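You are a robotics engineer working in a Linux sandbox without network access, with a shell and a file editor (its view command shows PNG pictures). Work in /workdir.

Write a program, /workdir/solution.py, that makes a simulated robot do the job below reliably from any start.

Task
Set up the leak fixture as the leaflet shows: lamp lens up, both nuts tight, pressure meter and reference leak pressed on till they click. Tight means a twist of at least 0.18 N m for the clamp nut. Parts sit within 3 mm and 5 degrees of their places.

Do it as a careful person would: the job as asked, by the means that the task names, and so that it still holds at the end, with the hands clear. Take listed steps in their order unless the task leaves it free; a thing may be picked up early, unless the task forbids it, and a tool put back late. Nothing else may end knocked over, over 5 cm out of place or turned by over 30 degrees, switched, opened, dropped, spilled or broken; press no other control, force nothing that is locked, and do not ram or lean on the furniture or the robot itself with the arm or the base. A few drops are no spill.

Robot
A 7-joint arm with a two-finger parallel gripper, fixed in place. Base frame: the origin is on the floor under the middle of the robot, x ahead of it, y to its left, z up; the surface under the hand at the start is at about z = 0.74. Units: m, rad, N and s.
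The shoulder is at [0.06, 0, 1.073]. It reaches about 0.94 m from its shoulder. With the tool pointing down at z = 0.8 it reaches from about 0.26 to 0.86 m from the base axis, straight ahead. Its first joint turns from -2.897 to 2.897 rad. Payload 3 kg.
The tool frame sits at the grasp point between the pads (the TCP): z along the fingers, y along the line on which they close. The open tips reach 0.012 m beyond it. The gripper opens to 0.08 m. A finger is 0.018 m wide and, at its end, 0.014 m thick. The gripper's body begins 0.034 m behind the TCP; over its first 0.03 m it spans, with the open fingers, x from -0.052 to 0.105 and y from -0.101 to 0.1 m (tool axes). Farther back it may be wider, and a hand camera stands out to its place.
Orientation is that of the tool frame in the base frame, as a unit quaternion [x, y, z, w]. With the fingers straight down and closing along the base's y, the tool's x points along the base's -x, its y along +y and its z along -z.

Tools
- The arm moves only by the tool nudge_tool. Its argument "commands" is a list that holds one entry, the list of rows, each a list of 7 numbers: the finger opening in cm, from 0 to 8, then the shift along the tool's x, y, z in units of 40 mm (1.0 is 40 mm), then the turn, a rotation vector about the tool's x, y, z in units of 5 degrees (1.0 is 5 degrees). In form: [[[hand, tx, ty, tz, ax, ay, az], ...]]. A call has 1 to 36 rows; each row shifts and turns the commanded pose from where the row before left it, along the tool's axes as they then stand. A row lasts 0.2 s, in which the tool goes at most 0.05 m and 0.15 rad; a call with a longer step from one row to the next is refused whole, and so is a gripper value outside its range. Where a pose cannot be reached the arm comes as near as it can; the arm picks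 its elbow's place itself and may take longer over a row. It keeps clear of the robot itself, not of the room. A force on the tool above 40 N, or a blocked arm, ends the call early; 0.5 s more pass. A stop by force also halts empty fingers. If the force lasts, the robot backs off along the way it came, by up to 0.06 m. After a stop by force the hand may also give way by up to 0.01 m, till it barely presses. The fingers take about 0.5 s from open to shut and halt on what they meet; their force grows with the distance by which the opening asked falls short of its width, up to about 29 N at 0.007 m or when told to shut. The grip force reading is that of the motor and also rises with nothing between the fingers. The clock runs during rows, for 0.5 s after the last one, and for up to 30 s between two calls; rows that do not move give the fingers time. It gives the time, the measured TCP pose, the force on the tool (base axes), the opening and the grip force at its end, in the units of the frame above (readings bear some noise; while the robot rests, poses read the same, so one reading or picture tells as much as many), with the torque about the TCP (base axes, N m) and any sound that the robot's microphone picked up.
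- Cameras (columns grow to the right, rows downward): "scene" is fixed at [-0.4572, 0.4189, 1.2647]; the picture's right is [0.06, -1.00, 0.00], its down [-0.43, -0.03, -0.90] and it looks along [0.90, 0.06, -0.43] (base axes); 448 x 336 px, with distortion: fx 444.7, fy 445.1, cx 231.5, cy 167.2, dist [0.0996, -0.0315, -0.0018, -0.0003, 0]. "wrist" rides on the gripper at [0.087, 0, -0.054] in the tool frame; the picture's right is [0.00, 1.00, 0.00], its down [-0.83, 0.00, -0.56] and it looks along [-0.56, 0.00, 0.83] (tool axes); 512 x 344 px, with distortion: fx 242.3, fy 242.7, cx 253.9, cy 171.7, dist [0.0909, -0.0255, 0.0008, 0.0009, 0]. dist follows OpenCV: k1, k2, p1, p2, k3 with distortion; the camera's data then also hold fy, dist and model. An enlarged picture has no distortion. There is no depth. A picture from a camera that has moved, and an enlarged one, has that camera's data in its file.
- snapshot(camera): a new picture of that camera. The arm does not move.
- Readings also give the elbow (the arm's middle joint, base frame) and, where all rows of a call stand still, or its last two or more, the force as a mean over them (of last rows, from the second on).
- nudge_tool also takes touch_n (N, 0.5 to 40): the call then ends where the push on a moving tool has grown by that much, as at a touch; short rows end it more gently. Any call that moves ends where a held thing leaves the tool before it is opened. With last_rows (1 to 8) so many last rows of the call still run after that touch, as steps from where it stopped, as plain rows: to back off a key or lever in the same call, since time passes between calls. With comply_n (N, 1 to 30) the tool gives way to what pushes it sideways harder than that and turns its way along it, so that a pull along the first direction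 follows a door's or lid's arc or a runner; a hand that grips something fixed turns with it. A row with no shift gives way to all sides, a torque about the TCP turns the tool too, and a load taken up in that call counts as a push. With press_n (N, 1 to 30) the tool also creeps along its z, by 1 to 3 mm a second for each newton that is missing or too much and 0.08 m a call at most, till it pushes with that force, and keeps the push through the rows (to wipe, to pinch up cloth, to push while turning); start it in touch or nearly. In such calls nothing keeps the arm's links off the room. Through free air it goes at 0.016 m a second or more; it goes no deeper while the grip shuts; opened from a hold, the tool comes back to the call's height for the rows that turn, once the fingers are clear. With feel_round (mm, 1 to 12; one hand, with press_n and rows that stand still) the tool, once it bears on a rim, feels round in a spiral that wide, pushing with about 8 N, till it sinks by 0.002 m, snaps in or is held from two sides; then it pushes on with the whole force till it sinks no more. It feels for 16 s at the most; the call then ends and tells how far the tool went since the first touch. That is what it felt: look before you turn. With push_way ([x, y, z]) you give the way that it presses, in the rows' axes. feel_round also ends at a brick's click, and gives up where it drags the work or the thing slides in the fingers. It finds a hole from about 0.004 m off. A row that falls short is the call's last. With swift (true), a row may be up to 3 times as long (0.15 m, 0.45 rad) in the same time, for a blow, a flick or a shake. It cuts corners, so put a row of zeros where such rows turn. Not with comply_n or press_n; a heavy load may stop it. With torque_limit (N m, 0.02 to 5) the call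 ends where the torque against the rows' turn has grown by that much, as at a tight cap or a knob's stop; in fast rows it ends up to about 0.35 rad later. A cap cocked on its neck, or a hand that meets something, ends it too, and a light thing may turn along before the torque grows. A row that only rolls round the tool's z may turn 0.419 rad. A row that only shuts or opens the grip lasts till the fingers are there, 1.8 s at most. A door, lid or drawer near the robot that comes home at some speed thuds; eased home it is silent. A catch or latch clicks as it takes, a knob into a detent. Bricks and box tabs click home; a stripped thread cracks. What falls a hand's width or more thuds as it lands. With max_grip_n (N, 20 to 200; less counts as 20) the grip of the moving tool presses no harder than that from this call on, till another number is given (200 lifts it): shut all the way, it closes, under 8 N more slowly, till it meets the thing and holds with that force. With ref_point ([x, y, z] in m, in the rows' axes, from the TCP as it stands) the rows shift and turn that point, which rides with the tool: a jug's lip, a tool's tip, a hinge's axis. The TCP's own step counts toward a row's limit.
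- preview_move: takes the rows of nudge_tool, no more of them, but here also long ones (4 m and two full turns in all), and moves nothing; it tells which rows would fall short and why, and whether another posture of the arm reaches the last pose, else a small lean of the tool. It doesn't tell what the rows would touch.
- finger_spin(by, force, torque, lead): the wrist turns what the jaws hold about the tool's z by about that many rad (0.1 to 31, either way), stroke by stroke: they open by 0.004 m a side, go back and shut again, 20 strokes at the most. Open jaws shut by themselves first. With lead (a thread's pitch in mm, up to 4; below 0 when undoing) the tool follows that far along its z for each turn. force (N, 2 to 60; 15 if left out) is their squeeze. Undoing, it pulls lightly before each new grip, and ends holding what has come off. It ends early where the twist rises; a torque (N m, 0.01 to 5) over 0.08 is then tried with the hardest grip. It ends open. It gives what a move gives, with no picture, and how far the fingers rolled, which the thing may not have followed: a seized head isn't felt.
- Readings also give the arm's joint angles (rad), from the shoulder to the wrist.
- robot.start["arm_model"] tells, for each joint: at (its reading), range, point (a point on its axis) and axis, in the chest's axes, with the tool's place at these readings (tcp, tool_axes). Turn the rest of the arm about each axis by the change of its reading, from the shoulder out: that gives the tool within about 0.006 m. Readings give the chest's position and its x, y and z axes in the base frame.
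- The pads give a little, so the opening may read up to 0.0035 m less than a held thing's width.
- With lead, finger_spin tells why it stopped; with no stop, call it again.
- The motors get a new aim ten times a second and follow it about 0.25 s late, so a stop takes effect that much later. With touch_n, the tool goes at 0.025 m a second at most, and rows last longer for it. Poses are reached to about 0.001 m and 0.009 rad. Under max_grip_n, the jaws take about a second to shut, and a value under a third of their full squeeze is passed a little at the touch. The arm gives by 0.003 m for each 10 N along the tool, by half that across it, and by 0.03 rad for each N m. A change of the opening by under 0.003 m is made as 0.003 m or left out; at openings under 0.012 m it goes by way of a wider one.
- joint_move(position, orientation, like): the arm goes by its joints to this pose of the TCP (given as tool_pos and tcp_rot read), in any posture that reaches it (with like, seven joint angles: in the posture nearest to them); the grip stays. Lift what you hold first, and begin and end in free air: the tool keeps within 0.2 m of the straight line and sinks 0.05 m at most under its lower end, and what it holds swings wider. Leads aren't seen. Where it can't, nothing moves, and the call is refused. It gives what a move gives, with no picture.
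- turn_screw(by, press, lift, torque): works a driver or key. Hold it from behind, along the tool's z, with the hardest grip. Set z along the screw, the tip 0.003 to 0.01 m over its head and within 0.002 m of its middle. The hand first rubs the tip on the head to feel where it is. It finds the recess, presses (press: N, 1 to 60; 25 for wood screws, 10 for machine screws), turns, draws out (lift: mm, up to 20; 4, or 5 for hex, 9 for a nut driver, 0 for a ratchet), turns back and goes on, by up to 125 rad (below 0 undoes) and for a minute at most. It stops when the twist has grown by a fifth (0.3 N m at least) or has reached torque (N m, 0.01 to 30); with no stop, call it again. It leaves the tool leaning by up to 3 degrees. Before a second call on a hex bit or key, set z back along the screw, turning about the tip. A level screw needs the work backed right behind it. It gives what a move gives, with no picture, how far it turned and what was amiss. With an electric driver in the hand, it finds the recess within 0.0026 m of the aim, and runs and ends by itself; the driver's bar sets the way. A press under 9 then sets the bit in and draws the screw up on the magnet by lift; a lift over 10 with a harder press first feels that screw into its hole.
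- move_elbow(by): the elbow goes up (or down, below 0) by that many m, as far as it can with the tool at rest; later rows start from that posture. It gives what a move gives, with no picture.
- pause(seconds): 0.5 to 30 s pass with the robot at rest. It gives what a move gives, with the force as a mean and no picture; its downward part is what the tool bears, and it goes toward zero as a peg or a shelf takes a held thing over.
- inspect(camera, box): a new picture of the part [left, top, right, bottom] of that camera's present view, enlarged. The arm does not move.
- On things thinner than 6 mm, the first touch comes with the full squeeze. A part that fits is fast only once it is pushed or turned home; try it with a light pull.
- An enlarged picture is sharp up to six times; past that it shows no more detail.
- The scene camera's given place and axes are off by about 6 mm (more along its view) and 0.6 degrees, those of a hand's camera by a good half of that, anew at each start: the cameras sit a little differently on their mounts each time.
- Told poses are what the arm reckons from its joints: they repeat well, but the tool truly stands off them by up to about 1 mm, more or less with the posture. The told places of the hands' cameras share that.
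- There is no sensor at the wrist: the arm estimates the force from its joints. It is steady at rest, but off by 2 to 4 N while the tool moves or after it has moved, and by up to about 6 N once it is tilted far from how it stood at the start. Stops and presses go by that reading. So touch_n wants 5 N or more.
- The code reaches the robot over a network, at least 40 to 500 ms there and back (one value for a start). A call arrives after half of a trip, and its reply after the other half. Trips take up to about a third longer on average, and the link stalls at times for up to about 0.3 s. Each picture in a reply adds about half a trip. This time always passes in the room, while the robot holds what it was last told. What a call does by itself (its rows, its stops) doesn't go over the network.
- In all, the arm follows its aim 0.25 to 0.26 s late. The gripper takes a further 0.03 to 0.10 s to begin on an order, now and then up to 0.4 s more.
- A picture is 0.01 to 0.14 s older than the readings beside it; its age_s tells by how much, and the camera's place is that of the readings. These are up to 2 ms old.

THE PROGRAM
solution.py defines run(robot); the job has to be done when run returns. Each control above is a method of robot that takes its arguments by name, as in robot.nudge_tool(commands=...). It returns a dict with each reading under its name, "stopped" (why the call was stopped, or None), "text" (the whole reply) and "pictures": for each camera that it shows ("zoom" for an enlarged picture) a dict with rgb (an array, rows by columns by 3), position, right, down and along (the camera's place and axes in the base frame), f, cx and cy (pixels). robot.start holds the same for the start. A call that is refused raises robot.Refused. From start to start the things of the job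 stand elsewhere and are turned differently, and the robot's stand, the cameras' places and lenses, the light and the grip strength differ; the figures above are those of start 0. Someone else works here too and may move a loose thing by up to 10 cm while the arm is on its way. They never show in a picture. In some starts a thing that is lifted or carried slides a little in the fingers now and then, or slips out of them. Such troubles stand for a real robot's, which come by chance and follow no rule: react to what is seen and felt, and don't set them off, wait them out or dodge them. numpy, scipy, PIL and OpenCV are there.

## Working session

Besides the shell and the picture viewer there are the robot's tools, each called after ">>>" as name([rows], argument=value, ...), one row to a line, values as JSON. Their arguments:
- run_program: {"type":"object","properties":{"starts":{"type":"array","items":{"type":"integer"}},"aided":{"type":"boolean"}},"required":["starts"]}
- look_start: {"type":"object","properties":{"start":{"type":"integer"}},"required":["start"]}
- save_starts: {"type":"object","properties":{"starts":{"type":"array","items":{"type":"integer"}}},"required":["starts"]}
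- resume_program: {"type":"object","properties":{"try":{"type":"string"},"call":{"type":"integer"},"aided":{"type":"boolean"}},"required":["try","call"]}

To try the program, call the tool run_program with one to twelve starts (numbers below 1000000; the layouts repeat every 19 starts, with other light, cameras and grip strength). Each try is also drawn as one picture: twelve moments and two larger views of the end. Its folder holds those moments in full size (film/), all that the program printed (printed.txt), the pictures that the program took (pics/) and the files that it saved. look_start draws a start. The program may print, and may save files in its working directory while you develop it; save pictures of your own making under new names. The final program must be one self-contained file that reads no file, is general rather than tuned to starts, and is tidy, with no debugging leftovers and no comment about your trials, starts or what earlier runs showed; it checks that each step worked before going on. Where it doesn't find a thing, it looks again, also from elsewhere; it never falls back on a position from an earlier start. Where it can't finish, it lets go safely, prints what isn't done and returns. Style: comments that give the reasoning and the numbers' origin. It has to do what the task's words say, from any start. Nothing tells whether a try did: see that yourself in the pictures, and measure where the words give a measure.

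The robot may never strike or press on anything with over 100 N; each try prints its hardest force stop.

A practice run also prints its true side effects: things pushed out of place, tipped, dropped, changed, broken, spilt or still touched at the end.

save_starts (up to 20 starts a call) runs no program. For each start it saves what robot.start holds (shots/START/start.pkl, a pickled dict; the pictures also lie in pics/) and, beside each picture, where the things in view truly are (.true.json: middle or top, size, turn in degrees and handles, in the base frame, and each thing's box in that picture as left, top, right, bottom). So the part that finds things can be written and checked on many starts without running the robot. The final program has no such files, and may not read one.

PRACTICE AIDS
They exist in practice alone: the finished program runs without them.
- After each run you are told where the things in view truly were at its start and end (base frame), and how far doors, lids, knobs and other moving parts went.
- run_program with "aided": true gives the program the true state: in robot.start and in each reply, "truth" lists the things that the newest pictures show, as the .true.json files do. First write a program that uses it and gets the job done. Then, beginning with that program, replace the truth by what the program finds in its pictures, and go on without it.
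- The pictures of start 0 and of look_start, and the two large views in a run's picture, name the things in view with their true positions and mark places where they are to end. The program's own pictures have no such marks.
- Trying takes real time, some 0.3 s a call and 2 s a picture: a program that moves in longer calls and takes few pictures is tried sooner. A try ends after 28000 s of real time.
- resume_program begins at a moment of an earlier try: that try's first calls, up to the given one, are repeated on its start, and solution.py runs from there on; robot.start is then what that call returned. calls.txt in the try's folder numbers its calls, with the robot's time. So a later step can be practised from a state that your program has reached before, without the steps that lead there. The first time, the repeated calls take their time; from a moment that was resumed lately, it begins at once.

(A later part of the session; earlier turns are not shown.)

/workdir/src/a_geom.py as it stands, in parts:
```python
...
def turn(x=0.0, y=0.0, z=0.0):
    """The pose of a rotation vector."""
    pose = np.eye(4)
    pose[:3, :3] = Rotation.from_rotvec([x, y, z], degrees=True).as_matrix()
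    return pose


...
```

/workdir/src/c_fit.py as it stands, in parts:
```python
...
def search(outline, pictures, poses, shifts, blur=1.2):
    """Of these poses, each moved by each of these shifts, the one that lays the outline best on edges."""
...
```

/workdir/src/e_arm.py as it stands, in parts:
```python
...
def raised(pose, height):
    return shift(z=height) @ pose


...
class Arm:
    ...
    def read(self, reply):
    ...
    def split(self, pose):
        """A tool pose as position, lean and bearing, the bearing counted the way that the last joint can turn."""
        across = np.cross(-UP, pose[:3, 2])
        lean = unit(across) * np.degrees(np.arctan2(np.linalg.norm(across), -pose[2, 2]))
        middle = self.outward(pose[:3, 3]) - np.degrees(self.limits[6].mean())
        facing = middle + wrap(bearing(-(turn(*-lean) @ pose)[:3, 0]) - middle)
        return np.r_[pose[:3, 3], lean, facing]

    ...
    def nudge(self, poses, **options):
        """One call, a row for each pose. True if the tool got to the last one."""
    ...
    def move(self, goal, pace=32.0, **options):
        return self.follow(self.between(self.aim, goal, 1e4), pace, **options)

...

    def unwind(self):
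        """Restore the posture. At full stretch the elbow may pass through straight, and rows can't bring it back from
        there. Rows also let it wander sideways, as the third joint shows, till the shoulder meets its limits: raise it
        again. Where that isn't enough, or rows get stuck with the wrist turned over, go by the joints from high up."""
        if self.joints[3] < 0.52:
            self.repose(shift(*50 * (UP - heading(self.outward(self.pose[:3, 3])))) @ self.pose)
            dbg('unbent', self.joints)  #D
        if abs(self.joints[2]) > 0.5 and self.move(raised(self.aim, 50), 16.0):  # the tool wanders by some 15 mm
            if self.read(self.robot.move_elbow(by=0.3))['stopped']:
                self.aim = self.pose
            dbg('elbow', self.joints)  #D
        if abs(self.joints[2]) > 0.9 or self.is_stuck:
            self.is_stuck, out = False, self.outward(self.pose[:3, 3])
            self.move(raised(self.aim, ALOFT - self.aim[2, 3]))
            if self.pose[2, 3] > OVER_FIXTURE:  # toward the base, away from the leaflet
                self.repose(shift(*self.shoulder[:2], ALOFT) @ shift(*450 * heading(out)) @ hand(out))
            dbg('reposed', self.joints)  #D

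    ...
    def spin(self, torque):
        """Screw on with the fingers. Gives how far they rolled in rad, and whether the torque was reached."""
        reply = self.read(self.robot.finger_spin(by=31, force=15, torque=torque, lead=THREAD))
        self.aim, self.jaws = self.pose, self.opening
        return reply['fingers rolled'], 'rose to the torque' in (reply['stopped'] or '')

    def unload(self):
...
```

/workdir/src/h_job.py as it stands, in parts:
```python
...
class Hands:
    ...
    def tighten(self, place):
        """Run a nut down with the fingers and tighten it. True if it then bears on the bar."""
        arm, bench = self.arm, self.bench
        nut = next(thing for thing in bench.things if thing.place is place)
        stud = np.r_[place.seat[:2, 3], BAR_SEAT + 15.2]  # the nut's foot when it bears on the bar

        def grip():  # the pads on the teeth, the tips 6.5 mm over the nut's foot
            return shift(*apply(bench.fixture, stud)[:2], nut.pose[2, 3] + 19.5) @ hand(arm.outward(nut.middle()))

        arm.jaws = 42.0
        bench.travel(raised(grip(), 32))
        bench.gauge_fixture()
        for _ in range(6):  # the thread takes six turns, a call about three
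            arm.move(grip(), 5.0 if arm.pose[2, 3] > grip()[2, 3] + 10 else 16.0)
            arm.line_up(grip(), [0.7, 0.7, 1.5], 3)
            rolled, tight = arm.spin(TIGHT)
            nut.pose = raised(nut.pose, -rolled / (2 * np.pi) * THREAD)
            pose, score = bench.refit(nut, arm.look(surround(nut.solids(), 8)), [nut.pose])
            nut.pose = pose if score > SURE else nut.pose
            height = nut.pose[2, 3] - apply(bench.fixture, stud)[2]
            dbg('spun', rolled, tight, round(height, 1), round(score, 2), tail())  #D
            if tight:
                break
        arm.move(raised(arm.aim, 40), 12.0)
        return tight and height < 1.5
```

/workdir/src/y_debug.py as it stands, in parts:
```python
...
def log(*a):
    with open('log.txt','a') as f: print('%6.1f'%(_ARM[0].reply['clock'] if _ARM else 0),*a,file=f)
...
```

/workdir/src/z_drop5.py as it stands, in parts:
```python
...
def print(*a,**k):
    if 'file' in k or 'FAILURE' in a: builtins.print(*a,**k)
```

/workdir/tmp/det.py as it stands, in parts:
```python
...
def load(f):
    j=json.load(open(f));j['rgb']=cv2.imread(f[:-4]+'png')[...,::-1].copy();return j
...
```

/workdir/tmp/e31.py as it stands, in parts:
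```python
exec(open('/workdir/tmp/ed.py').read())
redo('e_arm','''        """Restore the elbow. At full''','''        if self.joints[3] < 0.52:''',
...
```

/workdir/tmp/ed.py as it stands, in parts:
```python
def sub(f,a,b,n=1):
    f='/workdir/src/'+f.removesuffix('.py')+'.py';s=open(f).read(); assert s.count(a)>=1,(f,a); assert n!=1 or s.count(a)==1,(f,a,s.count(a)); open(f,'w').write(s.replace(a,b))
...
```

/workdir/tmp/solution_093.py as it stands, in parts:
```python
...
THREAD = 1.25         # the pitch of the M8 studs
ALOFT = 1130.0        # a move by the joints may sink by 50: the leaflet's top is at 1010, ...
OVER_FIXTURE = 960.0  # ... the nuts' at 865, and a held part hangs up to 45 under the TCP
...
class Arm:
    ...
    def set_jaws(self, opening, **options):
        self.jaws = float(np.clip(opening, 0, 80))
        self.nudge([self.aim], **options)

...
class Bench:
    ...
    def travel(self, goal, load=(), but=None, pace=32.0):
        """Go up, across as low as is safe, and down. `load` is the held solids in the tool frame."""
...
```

```bash
cd /workdir && cut -c1-260 runs/094_start231/printed.txt | head -40; grep -l "spun" runs/*/printed.txt | tail -5; grep -h "spun" runs/08[0-9]*/printed.txt | head -20; cat src/y_debug.py | head -80
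```

```text
['stopped', 'text', 'clock', 'tool_pos', 'tcp_rot', 'force', 'torque', 'opening', 'grip_force', 'joint angles', 'elbow', 'chest position', 'chest axes', '2.40 times; it has an f, cx and cy of its own', 'pictures', 'arm_model']
start None tcp [0.5617, 0.4469, 0.8568] q [0.843, 0.537, 0.001, -0.002] F [0.5, -1.0, -1.5] J [1.702, 1.466, -1.466, 1.625, 1.477, 1.461, 2.093] elbow [0.1001, 0.3231, 1.0971] open 0.0305
lift None tcp [0.5617, 0.4469, 0.8569] q [0.843, 0.538, 0.001, -0.003] F [-1.1, -0.4, -2.2] J [1.702, 1.463, -1.464, 1.625, 1.475, 1.459, 2.093] elbow [0.1, 0.3228, 1.0979] open 0.0308
clock: 662.8
tool_pos: [0.5617, 0.4469, 0.8569]
tcp_rot: [0.843, 0.538, 0.001, -0.003]
force: [-1.1, -0.4, -2.2]
torque: [-0.09, -0.25, -0.17]
opening: 0.0308
grip_force: 1.7
joint angles: [1.702, 1.463, -1.464, 1.625, 1.475, 1.459, 2.093]
elbow: [0.1, 0.3228, 1.0979]
out of reach, approached as far as the arm can: row 1 (row 1: joint 7 at its end (1 is at the shoulder); short by 0.01 m and 0.0 rad)
joints allow a turn about the tool's z of: [0.0, -5.76]
chest position: [-0.0, -0.0, 1.0731]
chest axes: [[1.0, 0.0, 0.0], [0.0, 1.0, 0.0], [0.0, 0.0, 1.0]]
elbow+.03 None tcp [0.5617, 0.4469, 0.8568] q [0.843, 0.538, 0.001, -0.003] F [-1.1, -0.3, -2.5] J [1.702, 1.463, -1.464, 1.625, 1.473, 1.459, 2.093] elbow [0.1, 0.3228, 1.0979] open 0.0308
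clock: 663.9
tool_pos: [0.5617, 0.4469, 0.8568]
tcp_rot: [0.843, 0.538, 0.001, -0.003]
force: [-1.1, -0.3, -2.5]
torque: [-0.1, -0.27, -0.19]
opening: 0.0308
grip_force: 1.2
joint angles: [1.702, 1.463, -1.464, 1.625, 1.473, 1.459, 2.093]
elbow: [0.1, 0.3228, 1.0979]
out of reach, approached as far as the arm can: row 1
chest position: [-0.0, -0.0, 1.0731]
chest axes: [[1.0, 0.0, 0.0], [0.0, 1.0, 0.0], [0.0, 0.0, 1.0]]
lift None tcp [0.5617, 0.4469, 0.8568] q [0.843, 0.538, 0.001, -0.003] F [-1.2, -0.5, -2.4] J [1.702, 1.463, -1.464, 1.625, 1.473, 1.459, 2.093] elbow [0.1, 0.3228, 1.0979] open 0.0308
clock: 664.9
tool_pos: [0.5617, 0.4469, 0.8568]
tcp_rot: [0.843, 0.538, 0.001, -0.003]
force: [-1.2, -0.5, -2.4]
torque: [-0.08, -0.25, -0.19]
opening: 0.0308
grip_force: 1.7
joint angles: [1.702, 1.463, -1.464, 1.625, 1.473, 1.459, 2.093]
elbow: [0.1, 0.3228, 1.0979]
out of reach, approached as far as the arm can: row 1 (row 1: joint 7 at its end (1 is at the shoulder); short by 0.01 m and 0.0 rad)
runs/028_start3/printed.txt
runs/029_start3/printed.txt
runs/031_start3/printed.txt


import pickle, time
_ARM=[];RUMMAGED=[]
def dbg(*a):
    with open('dbg.txt','a') as f: print('%6.1f'%(_ARM[0].reply['clock'] if _ARM else 0),*a,file=f)
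    log(*a)
def log(*a):
    with open('log.txt','a') as f: print('%6.1f'%(_ARM[0].reply['clock'] if _ARM else 0),*a,file=f)
np.set_printoptions(suppress=True,linewidth=200)
_init=Arm.__init__
def _init2(self,robot):
    _init(self,robot);_ARM[:]=[self]
Arm.__init__=_init2
_fit=fit;FITS=[]
def fit(outline,pictures,pose,*a,**k):
    r=_fit(outline,pictures,pose,*a,**k)
    if outline is not leaflet_outline and len(pictures)==1:
        p=pictures[0]
        FITS.append(dict(p=dict(p.__dict__,rgb=p.rgb.astype(np.uint8)),outline=outline.__name__ if outline.__name__!='seen' else [c.cell_contents.__name__ for c in outline.__closure__ if callable(c.cell_contents)][0],start=pose,pose=r[0],score=r[1],clock=_ARM[0].reply['clock'],args=a))
    return r
def dump(**k):
    pickle.dump(dict(fits=FITS,**k),open('log.pkl','wb'))
    if RUMMAGED: checkpoint('rum',RUMMAGED)
def snap(name,box=((-45,-60,-10),(45,60,45))):
    arm=_ARM[0];p=arm.look(apply(arm.pose,box_corners(box)) if box else None)
    FITS.append(dict(p=dict(p.__dict__,rgb=p.rgb.astype(np.uint8)),outline=None,name=name,pose=None,score=0,clock=arm.reply['clock']))
def scene(name,size=90):
    arm=_ARM[0];d=arm.scene;c=apply(inv(camera_pose(d)),arm.pose[:3,3]);u=c[:2]/c[2]*d['f']+[d['cx'],d['cy']]
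    u=np.clip(u,[size/2,size*3/8],[448-size/2,336-size*3/8]);h=np.array([size/2,size*3/8])
    p=Picture(arm.robot.inspect(camera='scene',box=np.r_[u-h,u+h].round().astype(int).tolist())['pictures']['zoom'])
    FITS.append(dict(p=dict(p.__dict__,rgb=p.rgb.astype(np.uint8)),outline=None,name=name,pose=None,score=0,clock=arm.reply['clock']))
def tail(reply=None):
    t=(reply or _ARM[0].reply)['text'].split('chest axes')[-1].split('\n',1)
    return ' | '.join(l for l in t[1].split('\n') if not l.startswith('stops so far')) if len(t)>1 else ''
class Counter:
    def __init__(s,robot,n=0): s._r=robot;s.n=n;s.start=robot.start;s.Refused=robot.Refused
    def __getattr__(s,name):
        f=getattr(s._r,name)
        def call(**k):
            s.n+=1
            r=f(**k)
            if name!='inspect': log('#%d'%s.n,name,{a:b for a,b in k.items() if a!='commands'},len(k['commands'][0]) if 'commands' in k else '','->',r.get('clock'),r.get('opening'),r.get('grip_force'),r.get('force'),r.get('torque'),'Q',*np.round(r.get('joint angles',[0]*7),2),'EQ',tail(r))
            return r
        return call
class _P(pickle.Pickler):
    def persistent_id(s,o):
        if isinstance(o,Counter): return ('robot',0)
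        if isinstance(o,Kind): return ('kind',KINDS.index(o))
        if isinstance(o,Place): return ('place',PLACES.index(o))
        if isinstance(o,type) and globals().get(o.__name__) is o and o.__module__==__name__: return ('class',o.__name__)
def checkpoint(name,obj):
    n=_ARM[0].robot.n
    with open(f'cp_{name}.pkl','wb') as f: _P(f).dump((n,obj))
    log('CHECKPOINT',name,n)
def restore(robot,path):
    r=Counter(robot)
    class U(pickle.Unpickler):
        def persistent_load(s,p): return {'robot':lambda k:r,'kind':lambda k:KINDS[k],'place':lambda k:PLACES[k],'class':lambda k:globals()[k]}[p[0]](p[1])
    r.n,obj=U(open('/workdir/runs/'+path,'rb')).load()
    _ARM[:]=[obj[0][0].arm if isinstance(obj,list) else obj.arm]
    return obj
_persist=persist
SPIN=True
def persist(hands,name,place,action):
    names=[s[0] for s in steps_of(hands)]
    if 'tighten' in name and not SPIN: return
    checkpoint(str(names.index(name)),hands)
    _persist(hands,name,place,action)
def steps(hands,first,last=99):
    try:
        for s in steps_of(hands)[first:last]: persist(hands,*s)
    except Failure as f: print('FAILURE',f)
_run=run
```

```bash
cd /workdir && ls runs/*/log.txt | wc -l; python3 - <<'EOF'
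import glob,re
rows=[]
for f in sorted(glob.glob('runs/0[6-9]*/log.txt')):
    L=open(f).read().splitlines();prev=None;out=[]
    for l in L:
        m=re.search(r' Q (.*?) EQ',l)
        if not m: continue
        q=[float(x) for x in m.group(1).split()]
        if 'finger_spin' in l and prev:
            out.append((prev[2],prev[6],q[2],q[6],l.split('EQ')[1][:150]))
        prev=q
    if out: rows.append((f,out))
print(len(rows))
for f,o in rows[-8:]:
    print(f)
    for x in o: print('   ',x)
import numpy as np
A=np.array([x[:4] for f,o in rows for x in o]);print(len(A));print(np.percentile(A,[0,1,5,50,95,99,100],axis=0))
print([ (f,[x[:4] for x in o]) for f,o in rows if max(abs(x[2]) for x in o)>0.6])
EOF
```

```text
256
95
runs/081_start181/log.txt
    (-0.44, -0.22, -0.41, 2.08, ' fingers rolled: 17.977 | strokes: 7')
    (-0.05, -0.02, -0.37, 2.08, ' fingers rolled: 17.977 | strokes: 7')
    (-0.0, 0.01, 0.22, -0.78, ' fingers rolled: 2.164 | strokes: 4 | stopped: the twist at the wrist rose to the torque asked for')
    (0.02, 0.01, -0.26, 1.98, ' fingers rolled: 17.802 | strokes: 7')
    (0.13, 0.06, -0.24, 1.99, ' fingers rolled: 17.802 | strokes: 7')
    (0.15, 0.08, 0.26, -0.44, ' fingers rolled: 2.164 | strokes: 4 | stopped: the twist at the wrist rose to the torque asked for')
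    (0.23, 0.12, 0.2, 0.25, ' fingers rolled: 0.157 | strokes: 2 | stopped: the twist at the wrist rose to the torque asked for')
runs/081_start182/log.txt
    (0.16, 0.08, -0.06, 1.9, ' fingers rolled: 17.628 | strokes: 7')
    (0.28, 0.14, -0.05, 1.92, ' fingers rolled: 17.628 | strokes: 7')
    (0.3, 0.14, 0.49, -0.95, ' fingers rolled: 4.625 | strokes: 7 | stopped: the twist at the wrist rose to the torque asked for')
    (0.09, 0.04, -0.13, 2.05, ' fingers rolled: 17.802 | strokes: 7')
    (0.26, 0.13, -0.1, 2.06, ' fingers rolled: 17.802 | strokes: 7')
    (0.24, 0.12, 0.51, -1.18, ' fingers rolled: 2.583 | strokes: 4 | stopped: the twist at the wrist rose to the torque asked for')
    (0.19, 0.09, 0.12, 0.5, ' fingers rolled: 0.367 | strokes: 2 | stopped: the twist at the wrist rose to the torque asked for')
runs/081_start183/log.txt
    (0.11, 0.05, -0.13, 2.03, ' fingers rolled: 17.802 | strokes: 7')
    (0.26, 0.13, -0.1, 2.03, ' fingers rolled: 17.802 | strokes: 7')
    (0.28, 0.14, 0.46, -0.76, ' fingers rolled: 3.595 | strokes: 7 | stopped: the twist at the wrist rose to the torque asked for')
    (0.23, 0.11, -0.38, 2.07, ' fingers rolled: 17.977 | strokes: 7')
    (-0.03, -0.01, -0.21, 1.99, ' fingers rolled: 17.802 | strokes: 7')
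    (0.18, 0.1, 0.3, -0.44, ' fingers rolled: 2.164 | strokes: 4 | stopped: the twist at the wrist rose to the torque asked for')
    (0.27, 0.14, -0.01, 1.52, ' fingers rolled: 1.414 | strokes: 4 | stopped: the twist at the wrist rose to the torque asked for')
runs/081_start184/log.txt
    (0.23, 0.12, -0.12, 2.03, ' fingers rolled: 17.802 | strokes: 7')
    (0.26, 0.14, -0.11, 2.03, ' fingers rolled: 17.802 | strokes: 7')
    (0.27, 0.14, 0.39, -0.49, ' fingers rolled: 3.089 | strokes: 5 | stopped: the twist at the wrist rose to the torque asked for')
    (0.21, 0.1, -0.18, 2.0, ' fingers rolled: 17.802 | strokes: 7')
    (0.21, 0.11, -0.18, 2.02, ' fingers rolled: 17.802 | strokes: 7')
    (0.21, 0.1, 0.47, -1.24, ' fingers rolled: 2.601 | strokes: 4 | stopped: the twist at the wrist rose to the torque asked for')
    (0.29, 0.15, 0.2, 0.56, ' fingers rolled: 0.384 | strokes: 2 | stopped: the twist at the wrist rose to the torque asked for')
runs/081_start185/log.txt
    (0.2, 0.11, -0.4, 2.07, ' fingers rolled: 17.977 | strokes: 7')
    (-0.02, -0.0, -0.41, 2.07, ' fingers rolled: 17.977 | strokes: 7')
    (-0.04, -0.01, 0.13, -0.41, ' fingers rolled: 2.164 | strokes: 5 | stopped: the twist at the wrist rose to the torque asked for')
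    (-0.01, -0.0, -0.24, 1.99, ' fingers rolled: 17.802 | strokes: 7')
    (0.15, 0.07, -0.22, 2.0, ' fingers rolled: 17.802 | strokes: 7')
    (0.17, 0.1, 0.31, -0.57, ' fingers rolled: 2.164 | strokes: 4 | stopped: the twist at the wrist rose to the torque asked for')
    (0.25, 0.13, 0.03, 1.19, ' fingers rolled: 1.065 | strokes: 4 | stopped: the twist at the wrist rose to the torque asked for')
runs/081_start186/log.txt
    (0.08, 0.04, -0.16, 2.01, ' fingers rolled: 17.802 | strokes: 7')
    (0.22, 0.12, -0.18, 2.02, ' fingers rolled: 17.802 | strokes: 7')
    (0.22, 0.11, 0.2, -0.43, ' fingers rolled: 2.339 | strokes: 4 | stopped: the twist at the wrist rose to the torque asked for')
    (0.05, 0.02, -0.24, 1.99, ' fingers rolled: 17.802 | strokes: 7')
    (0.16, 0.09, -0.21, 2.0, ' fingers rolled: 17.802 | strokes: 7')
    (0.18, 0.1, 0.44, -1.19, ' fingers rolled: 2.601 | strokes: 5 | stopped: the twist at the wrist rose to the torque asked for')
    (0.26, 0.13, 0.25, 0.19, ' fingers rolled: 0.035 | strokes: 2 | stopped: the twist at the wrist rose to the torque asked for')
runs/081_start187/log.txt
    (0.22, 0.1, -0.39, 2.08, ' fingers rolled: 17.977 | strokes: 7')
    (-0.04, -0.02, -0.38, 2.07, ' fingers rolled: 17.977 | strokes: 7')
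    (0.0, 0.0, 0.22, -0.74, ' fingers rolled: 2.164 | strokes: 4 | stopped: the twist at the wrist rose to the torque asked for')
    (0.02, 0.0, -0.25, 1.97, ' fingers rolled: 17.802 | strokes: 7')
    (0.14, 0.07, -0.24, 1.99, ' fingers rolled: 17.802 | strokes: 7')
    (0.15, 0.08, 0.43, -1.33, ' fingers rolled: 2.583 | strokes: 4 | stopped: the twist at the wrist rose to the torque asked for')
    (0.24, 0.12, 0.27, -0.06, ' fingers rolled: 0.716 | strokes: 2 | stopped: the twist at the wrist rose to the torque asked for')
runs/081_start204/log.txt
    (0.18, 0.09, -0.35, 2.07, ' fingers rolled: 17.977 | strokes: 7')
    (0.02, 0.02, -0.39, 2.07, ' fingers rolled: 17.977 | strokes: 7')
    (-0.03, -0.01, 0.07, 0.28, ' fingers rolled: 6.545 | strokes: 5 | stopped: the twist at the wrist rose to the torque asked for')
    (0.05, 0.03, -0.23, 1.99, ' fingers rolled: 17.802 | strokes: 7')
    (0.16, 0.08, -0.22, 2.0, ' fingers rolled: 17.802 | strokes: 7')
    (0.18, 0.08, 0.29, -0.47, ' fingers rolled: 2.164 | strokes: 4 | stopped: the twist at the wrist rose to the torque asked for')
    (0.26, 0.13, 0.03, 1.24, ' fingers rolled: 1.047 | strokes: 4 | stopped: the twist at the wrist rose to the torque asked for')
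673
[[-1.47   -0.22   -0.86   -3.08  ]
 [-0.334  -0.16   -0.41   -2.2336]
 [-0.07   -0.04   -0.39   -1.22  ]
 [ 0.19    0.09   -0.12    1.98  ]
 [ 0.28    0.14    0.48    2.07  ]
 [ 0.3     0.15    0.6328  2.08  ]
 [ 0.38    2.07    0.77    2.08  ]]
[('runs/061_start89/log.txt', [(0.2, 0.1, -0.13, 2.04), (0.26, 0.13, -0.14, 2.05), (0.21, 0.11, 0.16, 0.45), (0.16, 0.08, -0.18, 2.0), (0.2, 0.1, -0.18, 2.01), (0.2, 0.11, 0.63, -2.08), (-0.01, -0.01, -0.03, 0.86)]), ('runs/065_start104/log.txt', [(0.25, 0.13, -0.09, 2.06), (0.25, 0.13, -0.09, 2.06), (0.24, 0.13, -0.29, -0.18), (-0.37, -0.18, -0.41, 2.07), (0.03, 0.03, -0.16, 2.03), (0.23, 0.12, 0.69, -2.48), (-0.32, -0.16, -0.19, 0.49)]), ('runs/065_start99/log.txt', [(0.18, 0.1, -0.17, 2.02), (0.22, 0.12, -0.19, 2.0), (0.2, 0.11, 0.62, -2.0), (-0.13, -0.07, -0.29, 1.97), (0.11, 0.05, -0.24, 1.99), (0.14, 0.08, 0.29, -0.66), (0.23, 0.12, -0.12, -0.2)]), ('runs/067_start107/log.txt', [(0.15, 0.08, -0.12, 2.03), (0.26, 0.14, -0.13, 2.03), (0.26, 0.14, 0.64, -1.82), (-0.06, -0.04, -0.41, 2.07), (-0.05, -0.02, -0.38, 2.08), (-0.03, -0.02, 0.14, -0.44), (0.12, 0.06, 0.21, -0.04)]), ('runs/068_start120/log.txt', [(0.14, 0.08, -0.12, 2.03), (0.26, 0.13, -0.1, 2.04), (0.28, 0.14, 0.38, -0.35), (0.23, 0.12, -0.15, 2.02), (0.23, 0.12, -0.4, 2.07), (-0.02, -0.01, 0.35, -1.31), (0.17, 0.09, -0.82, 2.07), (-1.47, 2.07, -0.86, 0.18)]), ('runs/068_start125/log.txt', [(0.13, 0.06, -0.07, 1.9), (0.28, 0.12, -0.04, 1.91), (0.3, 0.14, 0.64, -1.93), (-0.07, -0.04, -0.15, 2.03), (0.24, 0.12, -0.1, 2.06), (0.24, 0.13, 0.51, -1.18), (0.19, 0.08, 0.16, 0.24)]), ('runs/078_start151/log.txt', [(0.04, 0.03, -0.18, 2.02), (0.21, 0.1, -0.37, 2.07), (-0.02, -0.0, 0.73, -3.08), (-0.44, -0.22, -0.39, 2.08), (-0.01, -0.0, -0.25, 1.98), (0.15, 0.08, 0.59, -2.2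), (-0.14, -0.07, -0.18, 0.12)]), ('runs/079_start161/log.txt', [(0.13, 0.07, -0.11, 2.06), (0.24, 0.11, -0.1, 2.06), (0.24, 0.12, 0.36, -0.36), (0.22, 0.1, -0.13, 2.05), (0.22, 0.11, -0.13, 2.04), (0.26, 0.13, 0.68, -2.08), (0.06, 0.03, 0.3, -0.85)]), ('runs/080_start169/log.txt', [(-0.05, -0.02, -0.18, 2.01), (0.22, 0.11, -0.13, 2.04), (0.26, 0.13, 0.39, -0.51), (0.21, 0.1, -0.18, 2.01), (0.21, 0.11, -0.18, 2.0), (0.2, 0.11, 0.77, -2.95), (-0.09, -0.05, 0.13, -0.61)]), ('runs/080_start175/log.txt', [(0.05, 0.02, -0.39, 2.08), (-0.03, -0.02, -0.22, 2.0), (0.18, 0.09, -0.13, 1.2), (0.03, 0.01, -0.25, 1.97), (0.14, 0.06, -0.23, 1.99), (0.16, 0.08, 0.68, -2.7), (0.03, 0.01, 0.05, 0.31)])]
```

```bash
cd /workdir && cat > solution.py <<'EOF'
import numpy as np
def show(tag,r):
    print(tag, r.get('stopped'), 'tcp',r['tool_pos'],'q',r['tcp_rot'],'F',r['force'],'J',r['joint angles'],'elbow',r['elbow'],'open',r['opening'])
    print('    ',r['text'].split('elbow:')[1].split('\n',1)[1].replace('\n',' | ')[:400])
def run(robot):
    r=robot.pause(seconds=0.5); show('start',r)
    o=r['opening']*100
    r=robot.nudge_tool(commands=[[[4.2,0,0,0,0,0,0]]]); show('open',r)
    r=robot.nudge_tool(commands=[[[4.2,0,0,0,0,0,-1.5]]*3]); show('roll',r)
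    r=robot.nudge_tool(commands=[[[4.2,0,0,-.25,0,0,0]]*4]); show('lift',r)
    r=robot.nudge_tool(commands=[[[4.2,0,0,-.25,0,0,-1.5]]*5]); show('lift+roll',r)
    try:
        r=robot.move_elbow(by=0.3); show('elbow+.3',r)
        r=robot.move_elbow(by=0.3); show('elbow+.3',r)
    except robot.Refused as e:
        print('refused',e)
EOF
```

```text
(no output)
```

>>> resume_program(try="093_start231", call=245)

```text
start 231: the program ran to its end; ended at 671 s after 7 calls; force stops 0; side effects: none; picture: runs/095_start231/film.png
truly, at the start (base frame, m): nylon nest middle [0.435, 0.562, 0.758], turned 105.0 degrees; seal ring middle [0.341, 0.476, 0.755], turned 159.0 degrees; deck lamp middle [0.638, 0.524, 0.757], turned 95.0 degrees; test bell middle [0.342, 0.7, 0.755], turned -1.0 degrees; clamp bar middle [0.448, 0.191, 0.747], turned -113.0 degrees; pressure meter middle [0.708, 0.251, 0.759], turned -64.0 degrees; reference leak middle [0.776, 0.021, 0.751], turned 136.0 degrees; clamp nut middle [0.695, 0.471, 0.75], turned -168.0 degrees; clamp nut middle [0.779, 0.228, 0.75], turned 172.0 degrees
truly, at the end (base frame, m): nylon nest middle [0.612, 0.4, 0.778], turned 135.0 degrees; seal ring middle [0.612, 0.4, 0.788], turned 82.0 degrees; deck lamp middle [0.611, 0.399, 0.792], turned 83.0 degrees; test bell middle [0.612, 0.4, 0.806], turned -62.0 degrees; clamp bar middle [0.612, 0.4, 0.829], turned 135.0 degrees; pressure meter middle [0.708, 0.251, 0.759], turned -64.0 degrees; reference leak middle [0.776, 0.021, 0.751], turned 136.0 degrees; clamp nut middle [0.661, 0.35, 0.853], turned 23.0 degrees; clamp nut middle [0.562, 0.449, 0.846], turned 170.0 degrees; seal rest middle [0.341, 0.476, 0.746],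 turned 69.0 degrees; leaflet middle [0.811, 0.655, 0.873], turned -45.0 degrees
start None tcp [0.5619, 0.447, 0.8566] q [0.843, 0.537, 0.001, -0.002] F [0.5, -1.0, -1.5] J [1.702, 1.466, -1.466, 1.625, 1.477, 1.461, 2.093] elbow [0.1, 0.3231, 1.0968] open 0.0305
     chest position: [-0.0, -0.0, 1.0731] | chest axes: [[1.0, 0.0, 0.0], [0.0, 1.0, 0.0], [0.0, 0.0, 1.0]]
open None tcp [0.562, 0.447, 0.8566] q [0.843, 0.538, 0.001, -0.003] F [-1.0, -0.1, -2.3] J [1.702, 1.463, -1.464, 1.625, 1.473, 1.459, 2.093] elbow [0.1001, 0.323, 1.0981] open 0.0424
     joints allow a turn about the tool's z of: [0.0, -5.76] | chest position: [-0.0, -0.0, 1.0731] | chest axes: [[1.0, 0.0, 0.0], [0.0, 1.0, 0.0], [0.0, 0.0, 1.0]]
roll None tcp [0.5621, 0.4468, 0.8568] q [0.721, 0.693, 0.001, -0.002] F [0.5, 0.0, -1.3] J [1.696, 1.431, -1.438, 1.625, 1.442, 1.433, 1.7] elbow [0.102, 0.3218, 1.1061] open 0.0424
     joints allow a turn about the tool's z of: [0.349, -5.411] | chest position: [-0.0, -0.0, 1.0731] | chest axes: [[1.0, 0.0, 0.0], [0.0, 1.0, 0.0], [0.0, 0.0, 1.0]]
lift None tcp [0.5616, 0.4469, 0.8966] q [0.722, 0.691, 0.001, -0.003] F [0.4, -1.8, -0.8] J [1.703, 1.391, -1.492, 1.625, 1.401, 1.485, 1.709] elbow [0.0999, 0.32, 1.1231] open 0.0424
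     joints allow a turn about the tool's z of: [0.349, -5.411] | chest position: [-0.0, -0.0, 1.0731] | chest axes: [[1.0, 0.0, 0.0], [0.0, 1.0, 0.0], [0.0, 0.0, 1.0]]
lift+roll None tcp [0.5618, 0.4463, 0.9466] q [0.458, 0.889, 0.003, -0.002] F [-0.4, -1.2, -1.1] J [1.703, 1.318, -1.536, 1.607, 1.326, 1.531, 1.058] elbow [0.1009, 0.3148, 1.1492] open 0.0424
     joints allow a turn about the tool's z of: [0.873, -5.061] | chest position: [-0.0, -0.0, 1.0731] | chest axes: [[1.0, 0.0, 0.0], [0.0, 1.0, 0.0], [0.0, 0.0, 1.0]]
elbow+.3 None tcp [0.5623, 0.4466, 0.9469] q [0.46, 0.888, 0.002, -0.002] F [-0.1, -1.9, -1.2] J [1.201, 0.572, -0.56, 1.682, 0.36, 0.988, 1.468] elbow [0.1841, 0.1989, 1.3011] open 0.0424
     out of reach, approached as far as the arm can: row 1 | chest position: [-0.0, -0.0001, 1.0731] | chest axes: [[1.0, 0.0, 0.0], [0.0, 1.0, 0.0], [0.0, 0.0, 1.0]]
elbow+.3 None tcp [0.5622, 0.4467, 0.9466] q [0.46, 0.888, 0.002, -0.003] F [0.3, 0.3, -1.2] J [1.058, 0.534, -0.387, 1.689, 0.244, 0.963, 1.536] elbow [0.1979, 0.1821, 1.306] open 0.0424
     out of reach, approached as far as the arm can: row 1 | chest position: [-0.0, -0.0, 1.0731] | chest axes: [[1.0, 0.0, 0.0], [0.0, 1.0, 0.0], [0.0, 0.0, 1.0]]
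```

```bash
cd /workdir && cat tmp/ed.py && cat build.sh && python3 - <<'EOF'
exec(open('tmp/ed.py').read())
sub('e_arm','''    def unwind(self):
''','''    def free_wrist(self, margin):
        """Roll the last joint back to this many rad from its end, where it would keep every row from moving the arm."""
        excess = self.joints[6] - np.clip(self.joints[6], self.limits[6, 0] + margin, self.limits[6, 1] - margin)
        if excess:
            angles = np.linspace(0, -excess, int(abs(excess) / 0.12) + 2)[1:]
            self.nudge([self.aim @ turn(z=angle) for angle in np.degrees(angles)])

    def unwind(self):
''')
sub('e_arm','''        if self.joints[3] < 0.52:
''','''        if self.is_stuck:
            self.free_wrist(0.2)
        if self.joints[3] < 0.52:
''')
sub('e_arm','''        self.aim, self.jaws = self.pose, self.opening
        return''','''        self.aim, self.jaws = self.pose, self.opening
        self.free_wrist(1.0)  # nearer its end, with the elbow swung out, `split` may count the bearing the wrong way
        return''')
EOF
cat > src/z_t.py <<'EOF'


def run(robot):
    import pickle
    class R:
        Refused=robot.Refused
        def __getattr__(s,n): return getattr(robot,n)
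    r=R();st=dict(robot.start);st['pictures']=pickle.load(open('/workdir/shots/1052/start.pkl','rb'))['pictures'];r.start=st
    arm=Arm(r);print('J',arm.joints,arm.pose[:3,3],arm.opening)
    if arm.joints[6]>2:
        arm.jaws=arm.opening;arm.is_stuck=True;arm.unwind();print('J',arm.joints,arm.pose[:3,3],arm.reply['text'])
        return
    arm.jaws=arm.opening
    grip=arm.pose.copy()
    for k in range(4):
        rolled,tight=arm.spin(TIGHT);print(rolled,tight,'J',arm.joints,arm.pose[:3,3],arm.opening,arm.force)
        if tight: break
        grip=raised(grip,-rolled/2/np.pi*THREAD)
        print(arm.move(grip,16.),'J',arm.joints,arm.pose[:3,3])
    print(arm.move(raised(arm.aim,40),12.),arm.joints)
EOF
./build.sh z_t.py
```

```text
def sub(f,a,b,n=1):
    f='/workdir/src/'+f.removesuffix('.py')+'.py';s=open(f).read(); assert s.count(a)>=1,(f,a); assert n!=1 or s.count(a)==1,(f,a,s.count(a)); open(f,'w').write(s.replace(a,b))
def redo(f,start,end,new):
    f='/workdir/src/'+f.removesuffix('.py')+'.py';s=open(f).read();assert s.count(start)==1,(start,s.count(start));i=s.index(start);j=s.index(end,i+len(start)) if end else len(s);open(f,'w').write(s[:i]+new+s[j:])
#!/bin/bash
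# build.sh [dev file]  : with a dev file, keeps the debug lines
cd /workdir
if [ -n "$1" ]; then cat src/[a-h]*.py src/y_debug.py src/$1 > solution.py
else cat src/[a-h]*.py | grep -v '#D$' > solution.py; fi
python3 -m py_compile solution.py
```

>>> resume_program(try="093_start231", call=245)

```text
start 231: the program crashed; ended at 666 s after 4 calls; force stops 1, the hardest at 40 N; side effects: none; picture: runs/096_start231/film.png
truly, at the start (base frame, m): nylon nest middle [0.435, 0.562, 0.758], turned 105.0 degrees; seal ring middle [0.341, 0.476, 0.755], turned 159.0 degrees; deck lamp middle [0.638, 0.524, 0.757], turned 95.0 degrees; test bell middle [0.342, 0.7, 0.755], turned -1.0 degrees; clamp bar middle [0.448, 0.191, 0.747], turned -113.0 degrees; pressure meter middle [0.708, 0.251, 0.759], turned -64.0 degrees; reference leak middle [0.776, 0.021, 0.751], turned 136.0 degrees; clamp nut middle [0.695, 0.471, 0.75], turned -168.0 degrees; clamp nut middle [0.779, 0.228, 0.75], turned 172.0 degrees
truly, at the end (base frame, m): nylon nest middle [0.612, 0.4, 0.778], turned 135.0 degrees; seal ring middle [0.612, 0.4, 0.788], turned 82.0 degrees; deck lamp middle [0.611, 0.399, 0.792], turned 83.0 degrees; test bell middle [0.612, 0.4, 0.806], turned -62.0 degrees; clamp bar middle [0.612, 0.4, 0.829], turned 135.0 degrees; pressure meter middle [0.708, 0.251, 0.759], turned -64.0 degrees; reference leak middle [0.776, 0.021, 0.751], turned 136.0 degrees; clamp nut middle [0.661, 0.35, 0.853], turned 23.0 degrees; clamp nut middle [0.562, 0.449, 0.846], turned 170.0 degrees; seal rest middle [0.341, 0.476, 0.746], turned 69.0 degrees; leaflet middle [0.811, 0.655, 0.873], turned -45.0 degrees
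J [ 1.702  1.464 -1.466  1.625  1.475  1.461  2.093] [561.9 447.  856.6] 30.5
Traceback (most recent call last):
  File "solution.py", line 2249, in run
    arm.jaws=arm.opening;arm.is_stuck=True;arm.unwind();print('J',arm.joints,arm.pose[:3,3],arm.reply['text'])
                                           ~~~~~~~~~~^^
  File "solution.py", line 1048, in unwind
    self.move(raised(self.aim, ALOFT - self.aim[2, 3]))
    ~~~~~~~~~^^^^^^^^^^^^^^^^^^^^^^^^^^^^^^^^^^^^^^^^^^
  File "solution.py", line 1016, in move
    return self.follow(self.between(self.aim, goal, 1e4), pace, **options)
           ~~~~~~~~~~~^^^^^^^^^^^^^^^^^^^^^^^^^^^^^^^^^^^^^^^^^^^^^^^^^^^^
  File "solution.py", line 1013, in follow
    return all(self.nudge(poses[k:k + 36], **options) for k in range(0, count, 36))
  File "solution.py", line 1013, in <genexpr>
    return all(self.nudge(poses[k:k + 36], **options) for k in range(0, count, 36))
               ~~~~~~~~~~^^^^^^^^^^^^^^^^^^^^^^^^^^^^
  File "solution.py", line 1003, in nudge
    raise Trouble('it slipped out of the fingers')
<run_path>.Trouble: it slipped out of the fingers
```

>>> resume_program(try="093_start231", call=204)

```text
start 231: the program ran to its end; ended at 479 s after 8 calls; force stops 0; side effects: none; picture: runs/097_start231/film.png
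truly, at the start (base frame, m): nylon nest middle [0.435, 0.562, 0.758], turned 105.0 degrees; seal ring middle [0.341, 0.476, 0.755], turned 159.0 degrees; deck lamp middle [0.638, 0.524, 0.757], turned 95.0 degrees; test bell middle [0.342, 0.7, 0.755], turned -1.0 degrees; clamp bar middle [0.448, 0.191, 0.747], turned -113.0 degrees; pressure meter middle [0.708, 0.251, 0.759], turned -64.0 degrees; reference leak middle [0.776, 0.021, 0.751], turned 136.0 degrees; clamp nut middle [0.695, 0.471, 0.75], turned -168.0 degrees; clamp nut middle [0.779, 0.228, 0.75], turned 172.0 degrees
truly, at the end (base frame, m): nylon nest middle [0.612, 0.4, 0.778], turned 135.0 degrees; seal ring middle [0.612, 0.4, 0.788], turned 82.0 degrees; deck lamp middle [0.611, 0.399, 0.792], turned 83.0 degrees; test bell middle [0.612, 0.4, 0.806], turned -62.0 degrees; clamp bar middle [0.612, 0.4, 0.829], turned 135.0 degrees; pressure meter middle [0.708, 0.251, 0.759], turned -64.0 degrees; reference leak middle [0.776, 0.021, 0.751], turned 136.0 degrees; clamp nut middle [0.661, 0.35, 0.853], turned 23.0 degrees; clamp nut middle [0.562, 0.449, 0.846], turned 172.0 degrees; seal rest middle [0.341, 0.476, 0.746], turned 69.0 degrees; leaflet middle [0.811, 0.655, 0.873], turned -45.0 degrees
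J [ 0.969  0.653 -0.274  1.707  0.232  0.815 -0.145] [562.1 448.1 862.5] 41.8
17.977 False J [ 0.916  0.646 -0.213  1.714  0.178  0.798  1.169] [562.5 448.2 861.1] 48.300000000000004 [ 0.2 -1.5  1.7]
True J [ 0.716  0.644  0.014  1.703 -0.007  0.806 -0.007] [562.7 448.3 858.7]
17.977 False J [ 0.89   0.651 -0.182  1.712  0.159  0.787  1.175] [562.8 449.2 856.7] 48.9 [ 1.1 -1.  -0.5]
True J [ 0.668  0.649  0.066  1.705 -0.049  0.792  0.021] [562.6 448.6 855. ]
2.182 True J [ 0.492  0.668  0.269  1.703 -0.236  0.805 -0.784] [562.2 448.4 854.7] 47.800000000000004 [ 1.2 -0.7 -0.3]
True [ 0.48   0.602  0.288  1.702 -0.216  0.873 -0.794]
```

```bash
cd /workdir && python3 - <<'EOF'
import glob,re,numpy as np
o=[]
for f in sorted(glob.glob('runs/0[6-9]*/log.txt')):
    for l in open(f):
        if 'finger_spin' in l:
            o.append(float(l.split('->')[1].split()[1]))
print(np.percentile(o,[0,0.5,1,5,50,95,100]),sorted(o)[:10])
exec(open('tmp/ed.py').read())
sub('e_arm','''        self.aim, self.jaws = self.pose, self.opening
        self.free_wrist''','''        self.aim, self.jaws = self.pose, self.opening
        if self.opening < NUT_OPENING - 4:  # a call that falls short ends with the jaws still on the nut
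            self.set_jaws(NUT_OPENING)
        self.free_wrist''')
sub('e_arm','''ALOFT = 1130.0 ''','''NUT_OPENING = 42.0    # some 4 mm clear of a nut's teeth on either side
ALOFT = 1130.0 ''')
sub('h_job','''        arm.jaws = 42.0
        bench.travel(raised(grip(), 32))''','''        arm.jaws = NUT_OPENING
        bench.travel(raised(grip(), 32))''')
EOF
grep -n "NUT = \|def nut_outline" -A14 src/b_*.py src/g_plan.py | head -70; grep -n "42" src/h_job.py src/g_plan.py
./build.sh; awk 'length>120' solution.py; grep -nE "dbg\(|log\(|#D|RUMMAGED|snap\(" solution.py; diff solution.py tmp/solution_093.py
```

```text
[0.0468 0.047  0.0471 0.0475 0.048  0.0488 0.0491] [0.0468, 0.0469, 0.047, 0.047, 0.047, 0.0471, 0.0471, 0.0471, 0.0471, 0.0471]
src/b_shapes.py:188:def nut_outline(eye):
src/b_shapes.py-189-    """18 teeth between radii 14.8 and 16.1 on a brass boss 6.4 high, and the bore."""
src/b_shapes.py-190-    corners = np.array([(16.14, 14.84)[k % 2] * heading(10 * k) for k in range(37)])
src/b_shapes.py-191-    middles, tangents = (corners[1:] + corners[:-1]) / 2, unit(np.diff(corners, axis=0))
src/b_shapes.py-192-    facing, steep = np.sum(unit(middles) * unit((eye - middles) * [1, 1, 0]), 1), steepness(eye, 20)
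src/b_shapes.py-193-    rows = [edge(middles + z * UP, tangents, np.cross(tangents, UP), YELLOW)[side * np.sign(eye[2] - z) * facing > 0.35]
src/b_shapes.py-194-            for z, side in ((6.4, 1), (19.35, -1))]
src/b_shapes.py-195-    if steep > 0.1:  # from straight above, light shows through the bore
src/b_shapes.py-196-        rows.append(rim(4.23, 19.72, DARK if steep < 3 else EITHER, eye, count=32))
src/b_shapes.py-197-    if -1 < steep < 0.5:
src/b_shapes.py-198-        boss = np.vstack([flanks(9.0, 0.5, 6, EITHER, eye, count=3), rim(8.9, 0.4, EITHER, eye, 'near', count=28)])
src/b_shapes.py-199-        rows += [flanks(16.0, 6.4, 19.35, YELLOW, eye, count=5), past(boss, eye, 16.0, 6.4)]
src/b_shapes.py-200-    if steepness(eye, 0) < -0.1:
src/b_shapes.py-201-        rows = [past(np.vstack(rows), eye, 9.3, 0.0, 3.0), rim(8.9, 0.4, EITHER, eye, 'far', count=28),
src/b_shapes.py-202-                rim(4.2, 0.8, DARK, eye, 'far', count=32)]
--
src/b_solids.py:162:NUT = Kind('nut', nut_outline, [cylinder(9, 0, 6.4), cylinder(15.9, 6.4, 20)],
src/b_solids.py-163-           ('yellow',), area=750, level=13, span=26, period=20, width=31.5, waist=11.0,
src/b_solids.py-164-           rests=(UPRIGHT, toppled(38, 10, 13), toppled(90, 10, 16), toppled(180, 10, 10)))
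src/b_solids.py-165-METER = Kind('pressure meter', meter_outline, [cylinder(11, 0, 22), cylinder(19, 22, 39)],
src/b_solids.py-166-             ('grey', 'blue'), area=1100, level=28, span=28, period=0, width=38.0, waist=28.0,
src/b_solids.py-167-             rests=(UPRIGHT, toppled(71, 19.5, 16.6), toppled(90, 19.5, 19), toppled(180, 19.5, 19.5)))
src/b_solids.py-168-LEAK = Kind('reference leak', leak_outline, [cylinder(11, 0, 44)],
src/b_solids.py-169-            ('red',), area=850, level=11, span=21, period=0, width=21.5, waist=21.0,
src/b_solids.py-170-            rests=(toppled(91.3, 20, 10.85), UPRIGHT))
src/b_solids.py-171-KINDS = (NEST, RING, LAMP, BELL, BAR, NUT, METER, LEAK)
src/h_job.py:46:        bench.travel(bench.station(arm.outward(arm.pose[:3, 3]), 420))
867d866
< NUT_OPENING = 42.0    # some 4 mm clear of a nut's teeth on either side
1023,1029d1021
<     def free_wrist(self, margin):
<         """Roll the last joint back to this many rad from its end, where it would keep every row from moving the arm."""
<         excess = self.joints[6] - np.clip(self.joints[6], self.limits[6, 0] + margin, self.limits[6, 1] - margin)
<         if excess:
<             angles = np.linspace(0, -excess, int(abs(excess) / 0.12) + 2)[1:]
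<             self.nudge([self.aim @ turn(z=angle) for angle in np.degrees(angles)])
< 
1034,1035d1025
<         if self.is_stuck:
<             self.free_wrist(0.2)
1071,1073d1060
<         if self.opening < NUT_OPENING - 4:  # a call that falls short ends with the jaws still on the nut
<             self.set_jaws(NUT_OPENING)
<         self.free_wrist(1.0)  # nearer its end, with the elbow swung out, `split` may count the bearing the wrong way
2063c2050
<         arm.jaws = NUT_OPENING
---
>         arm.jaws = 42.0
```

```bash
cd /workdir && python3 - <<'EOF'
exec(open('tmp/ed.py').read())
sub('e_arm','# some 4 mm clear of a nut\'s teeth on either side','# 5 mm clear on either side of a nut, which is 32 across its teeth')
sub('e_arm','if self.opening < NUT_OPENING - 4:  # a call that falls short ends with the jaws still on the nut','if self.opening < NUT_OPENING:  # a call that falls short can end with the jaws still on the nut')
EOF
./build.sh; awk 'length>120' solution.py; grep -nE "dbg\(|log\(|#D|RUMMAGED|snap\(" solution.py; grep -n "def spin" -A10 solution.py; cp solution.py tmp/solution_098.py
```

```text
1067:    def spin(self, torque):
1068-        """Screw on with the fingers. Gives how far they rolled in rad, and whether the torque was reached."""
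1069-        reply = self.read(self.robot.finger_spin(by=31, force=15, torque=torque, lead=THREAD))
1070-        self.aim, self.jaws = self.pose, self.opening
1071-        if self.opening < NUT_OPENING:  # a call that falls short can end with the jaws still on the nut
1072-            self.set_jaws(NUT_OPENING)
1073-        self.free_wrist(1.0)  # nearer its end, with the elbow swung out, `split` may count the bearing the wrong way
1074-        return reply['fingers rolled'], 'rose to the torque' in (reply['stopped'] or '')
1075-
1076-    def unload(self):
1077-        """Take the aim back to where the tool stands, so that it doesn't spring forward when the jaws open."""
```

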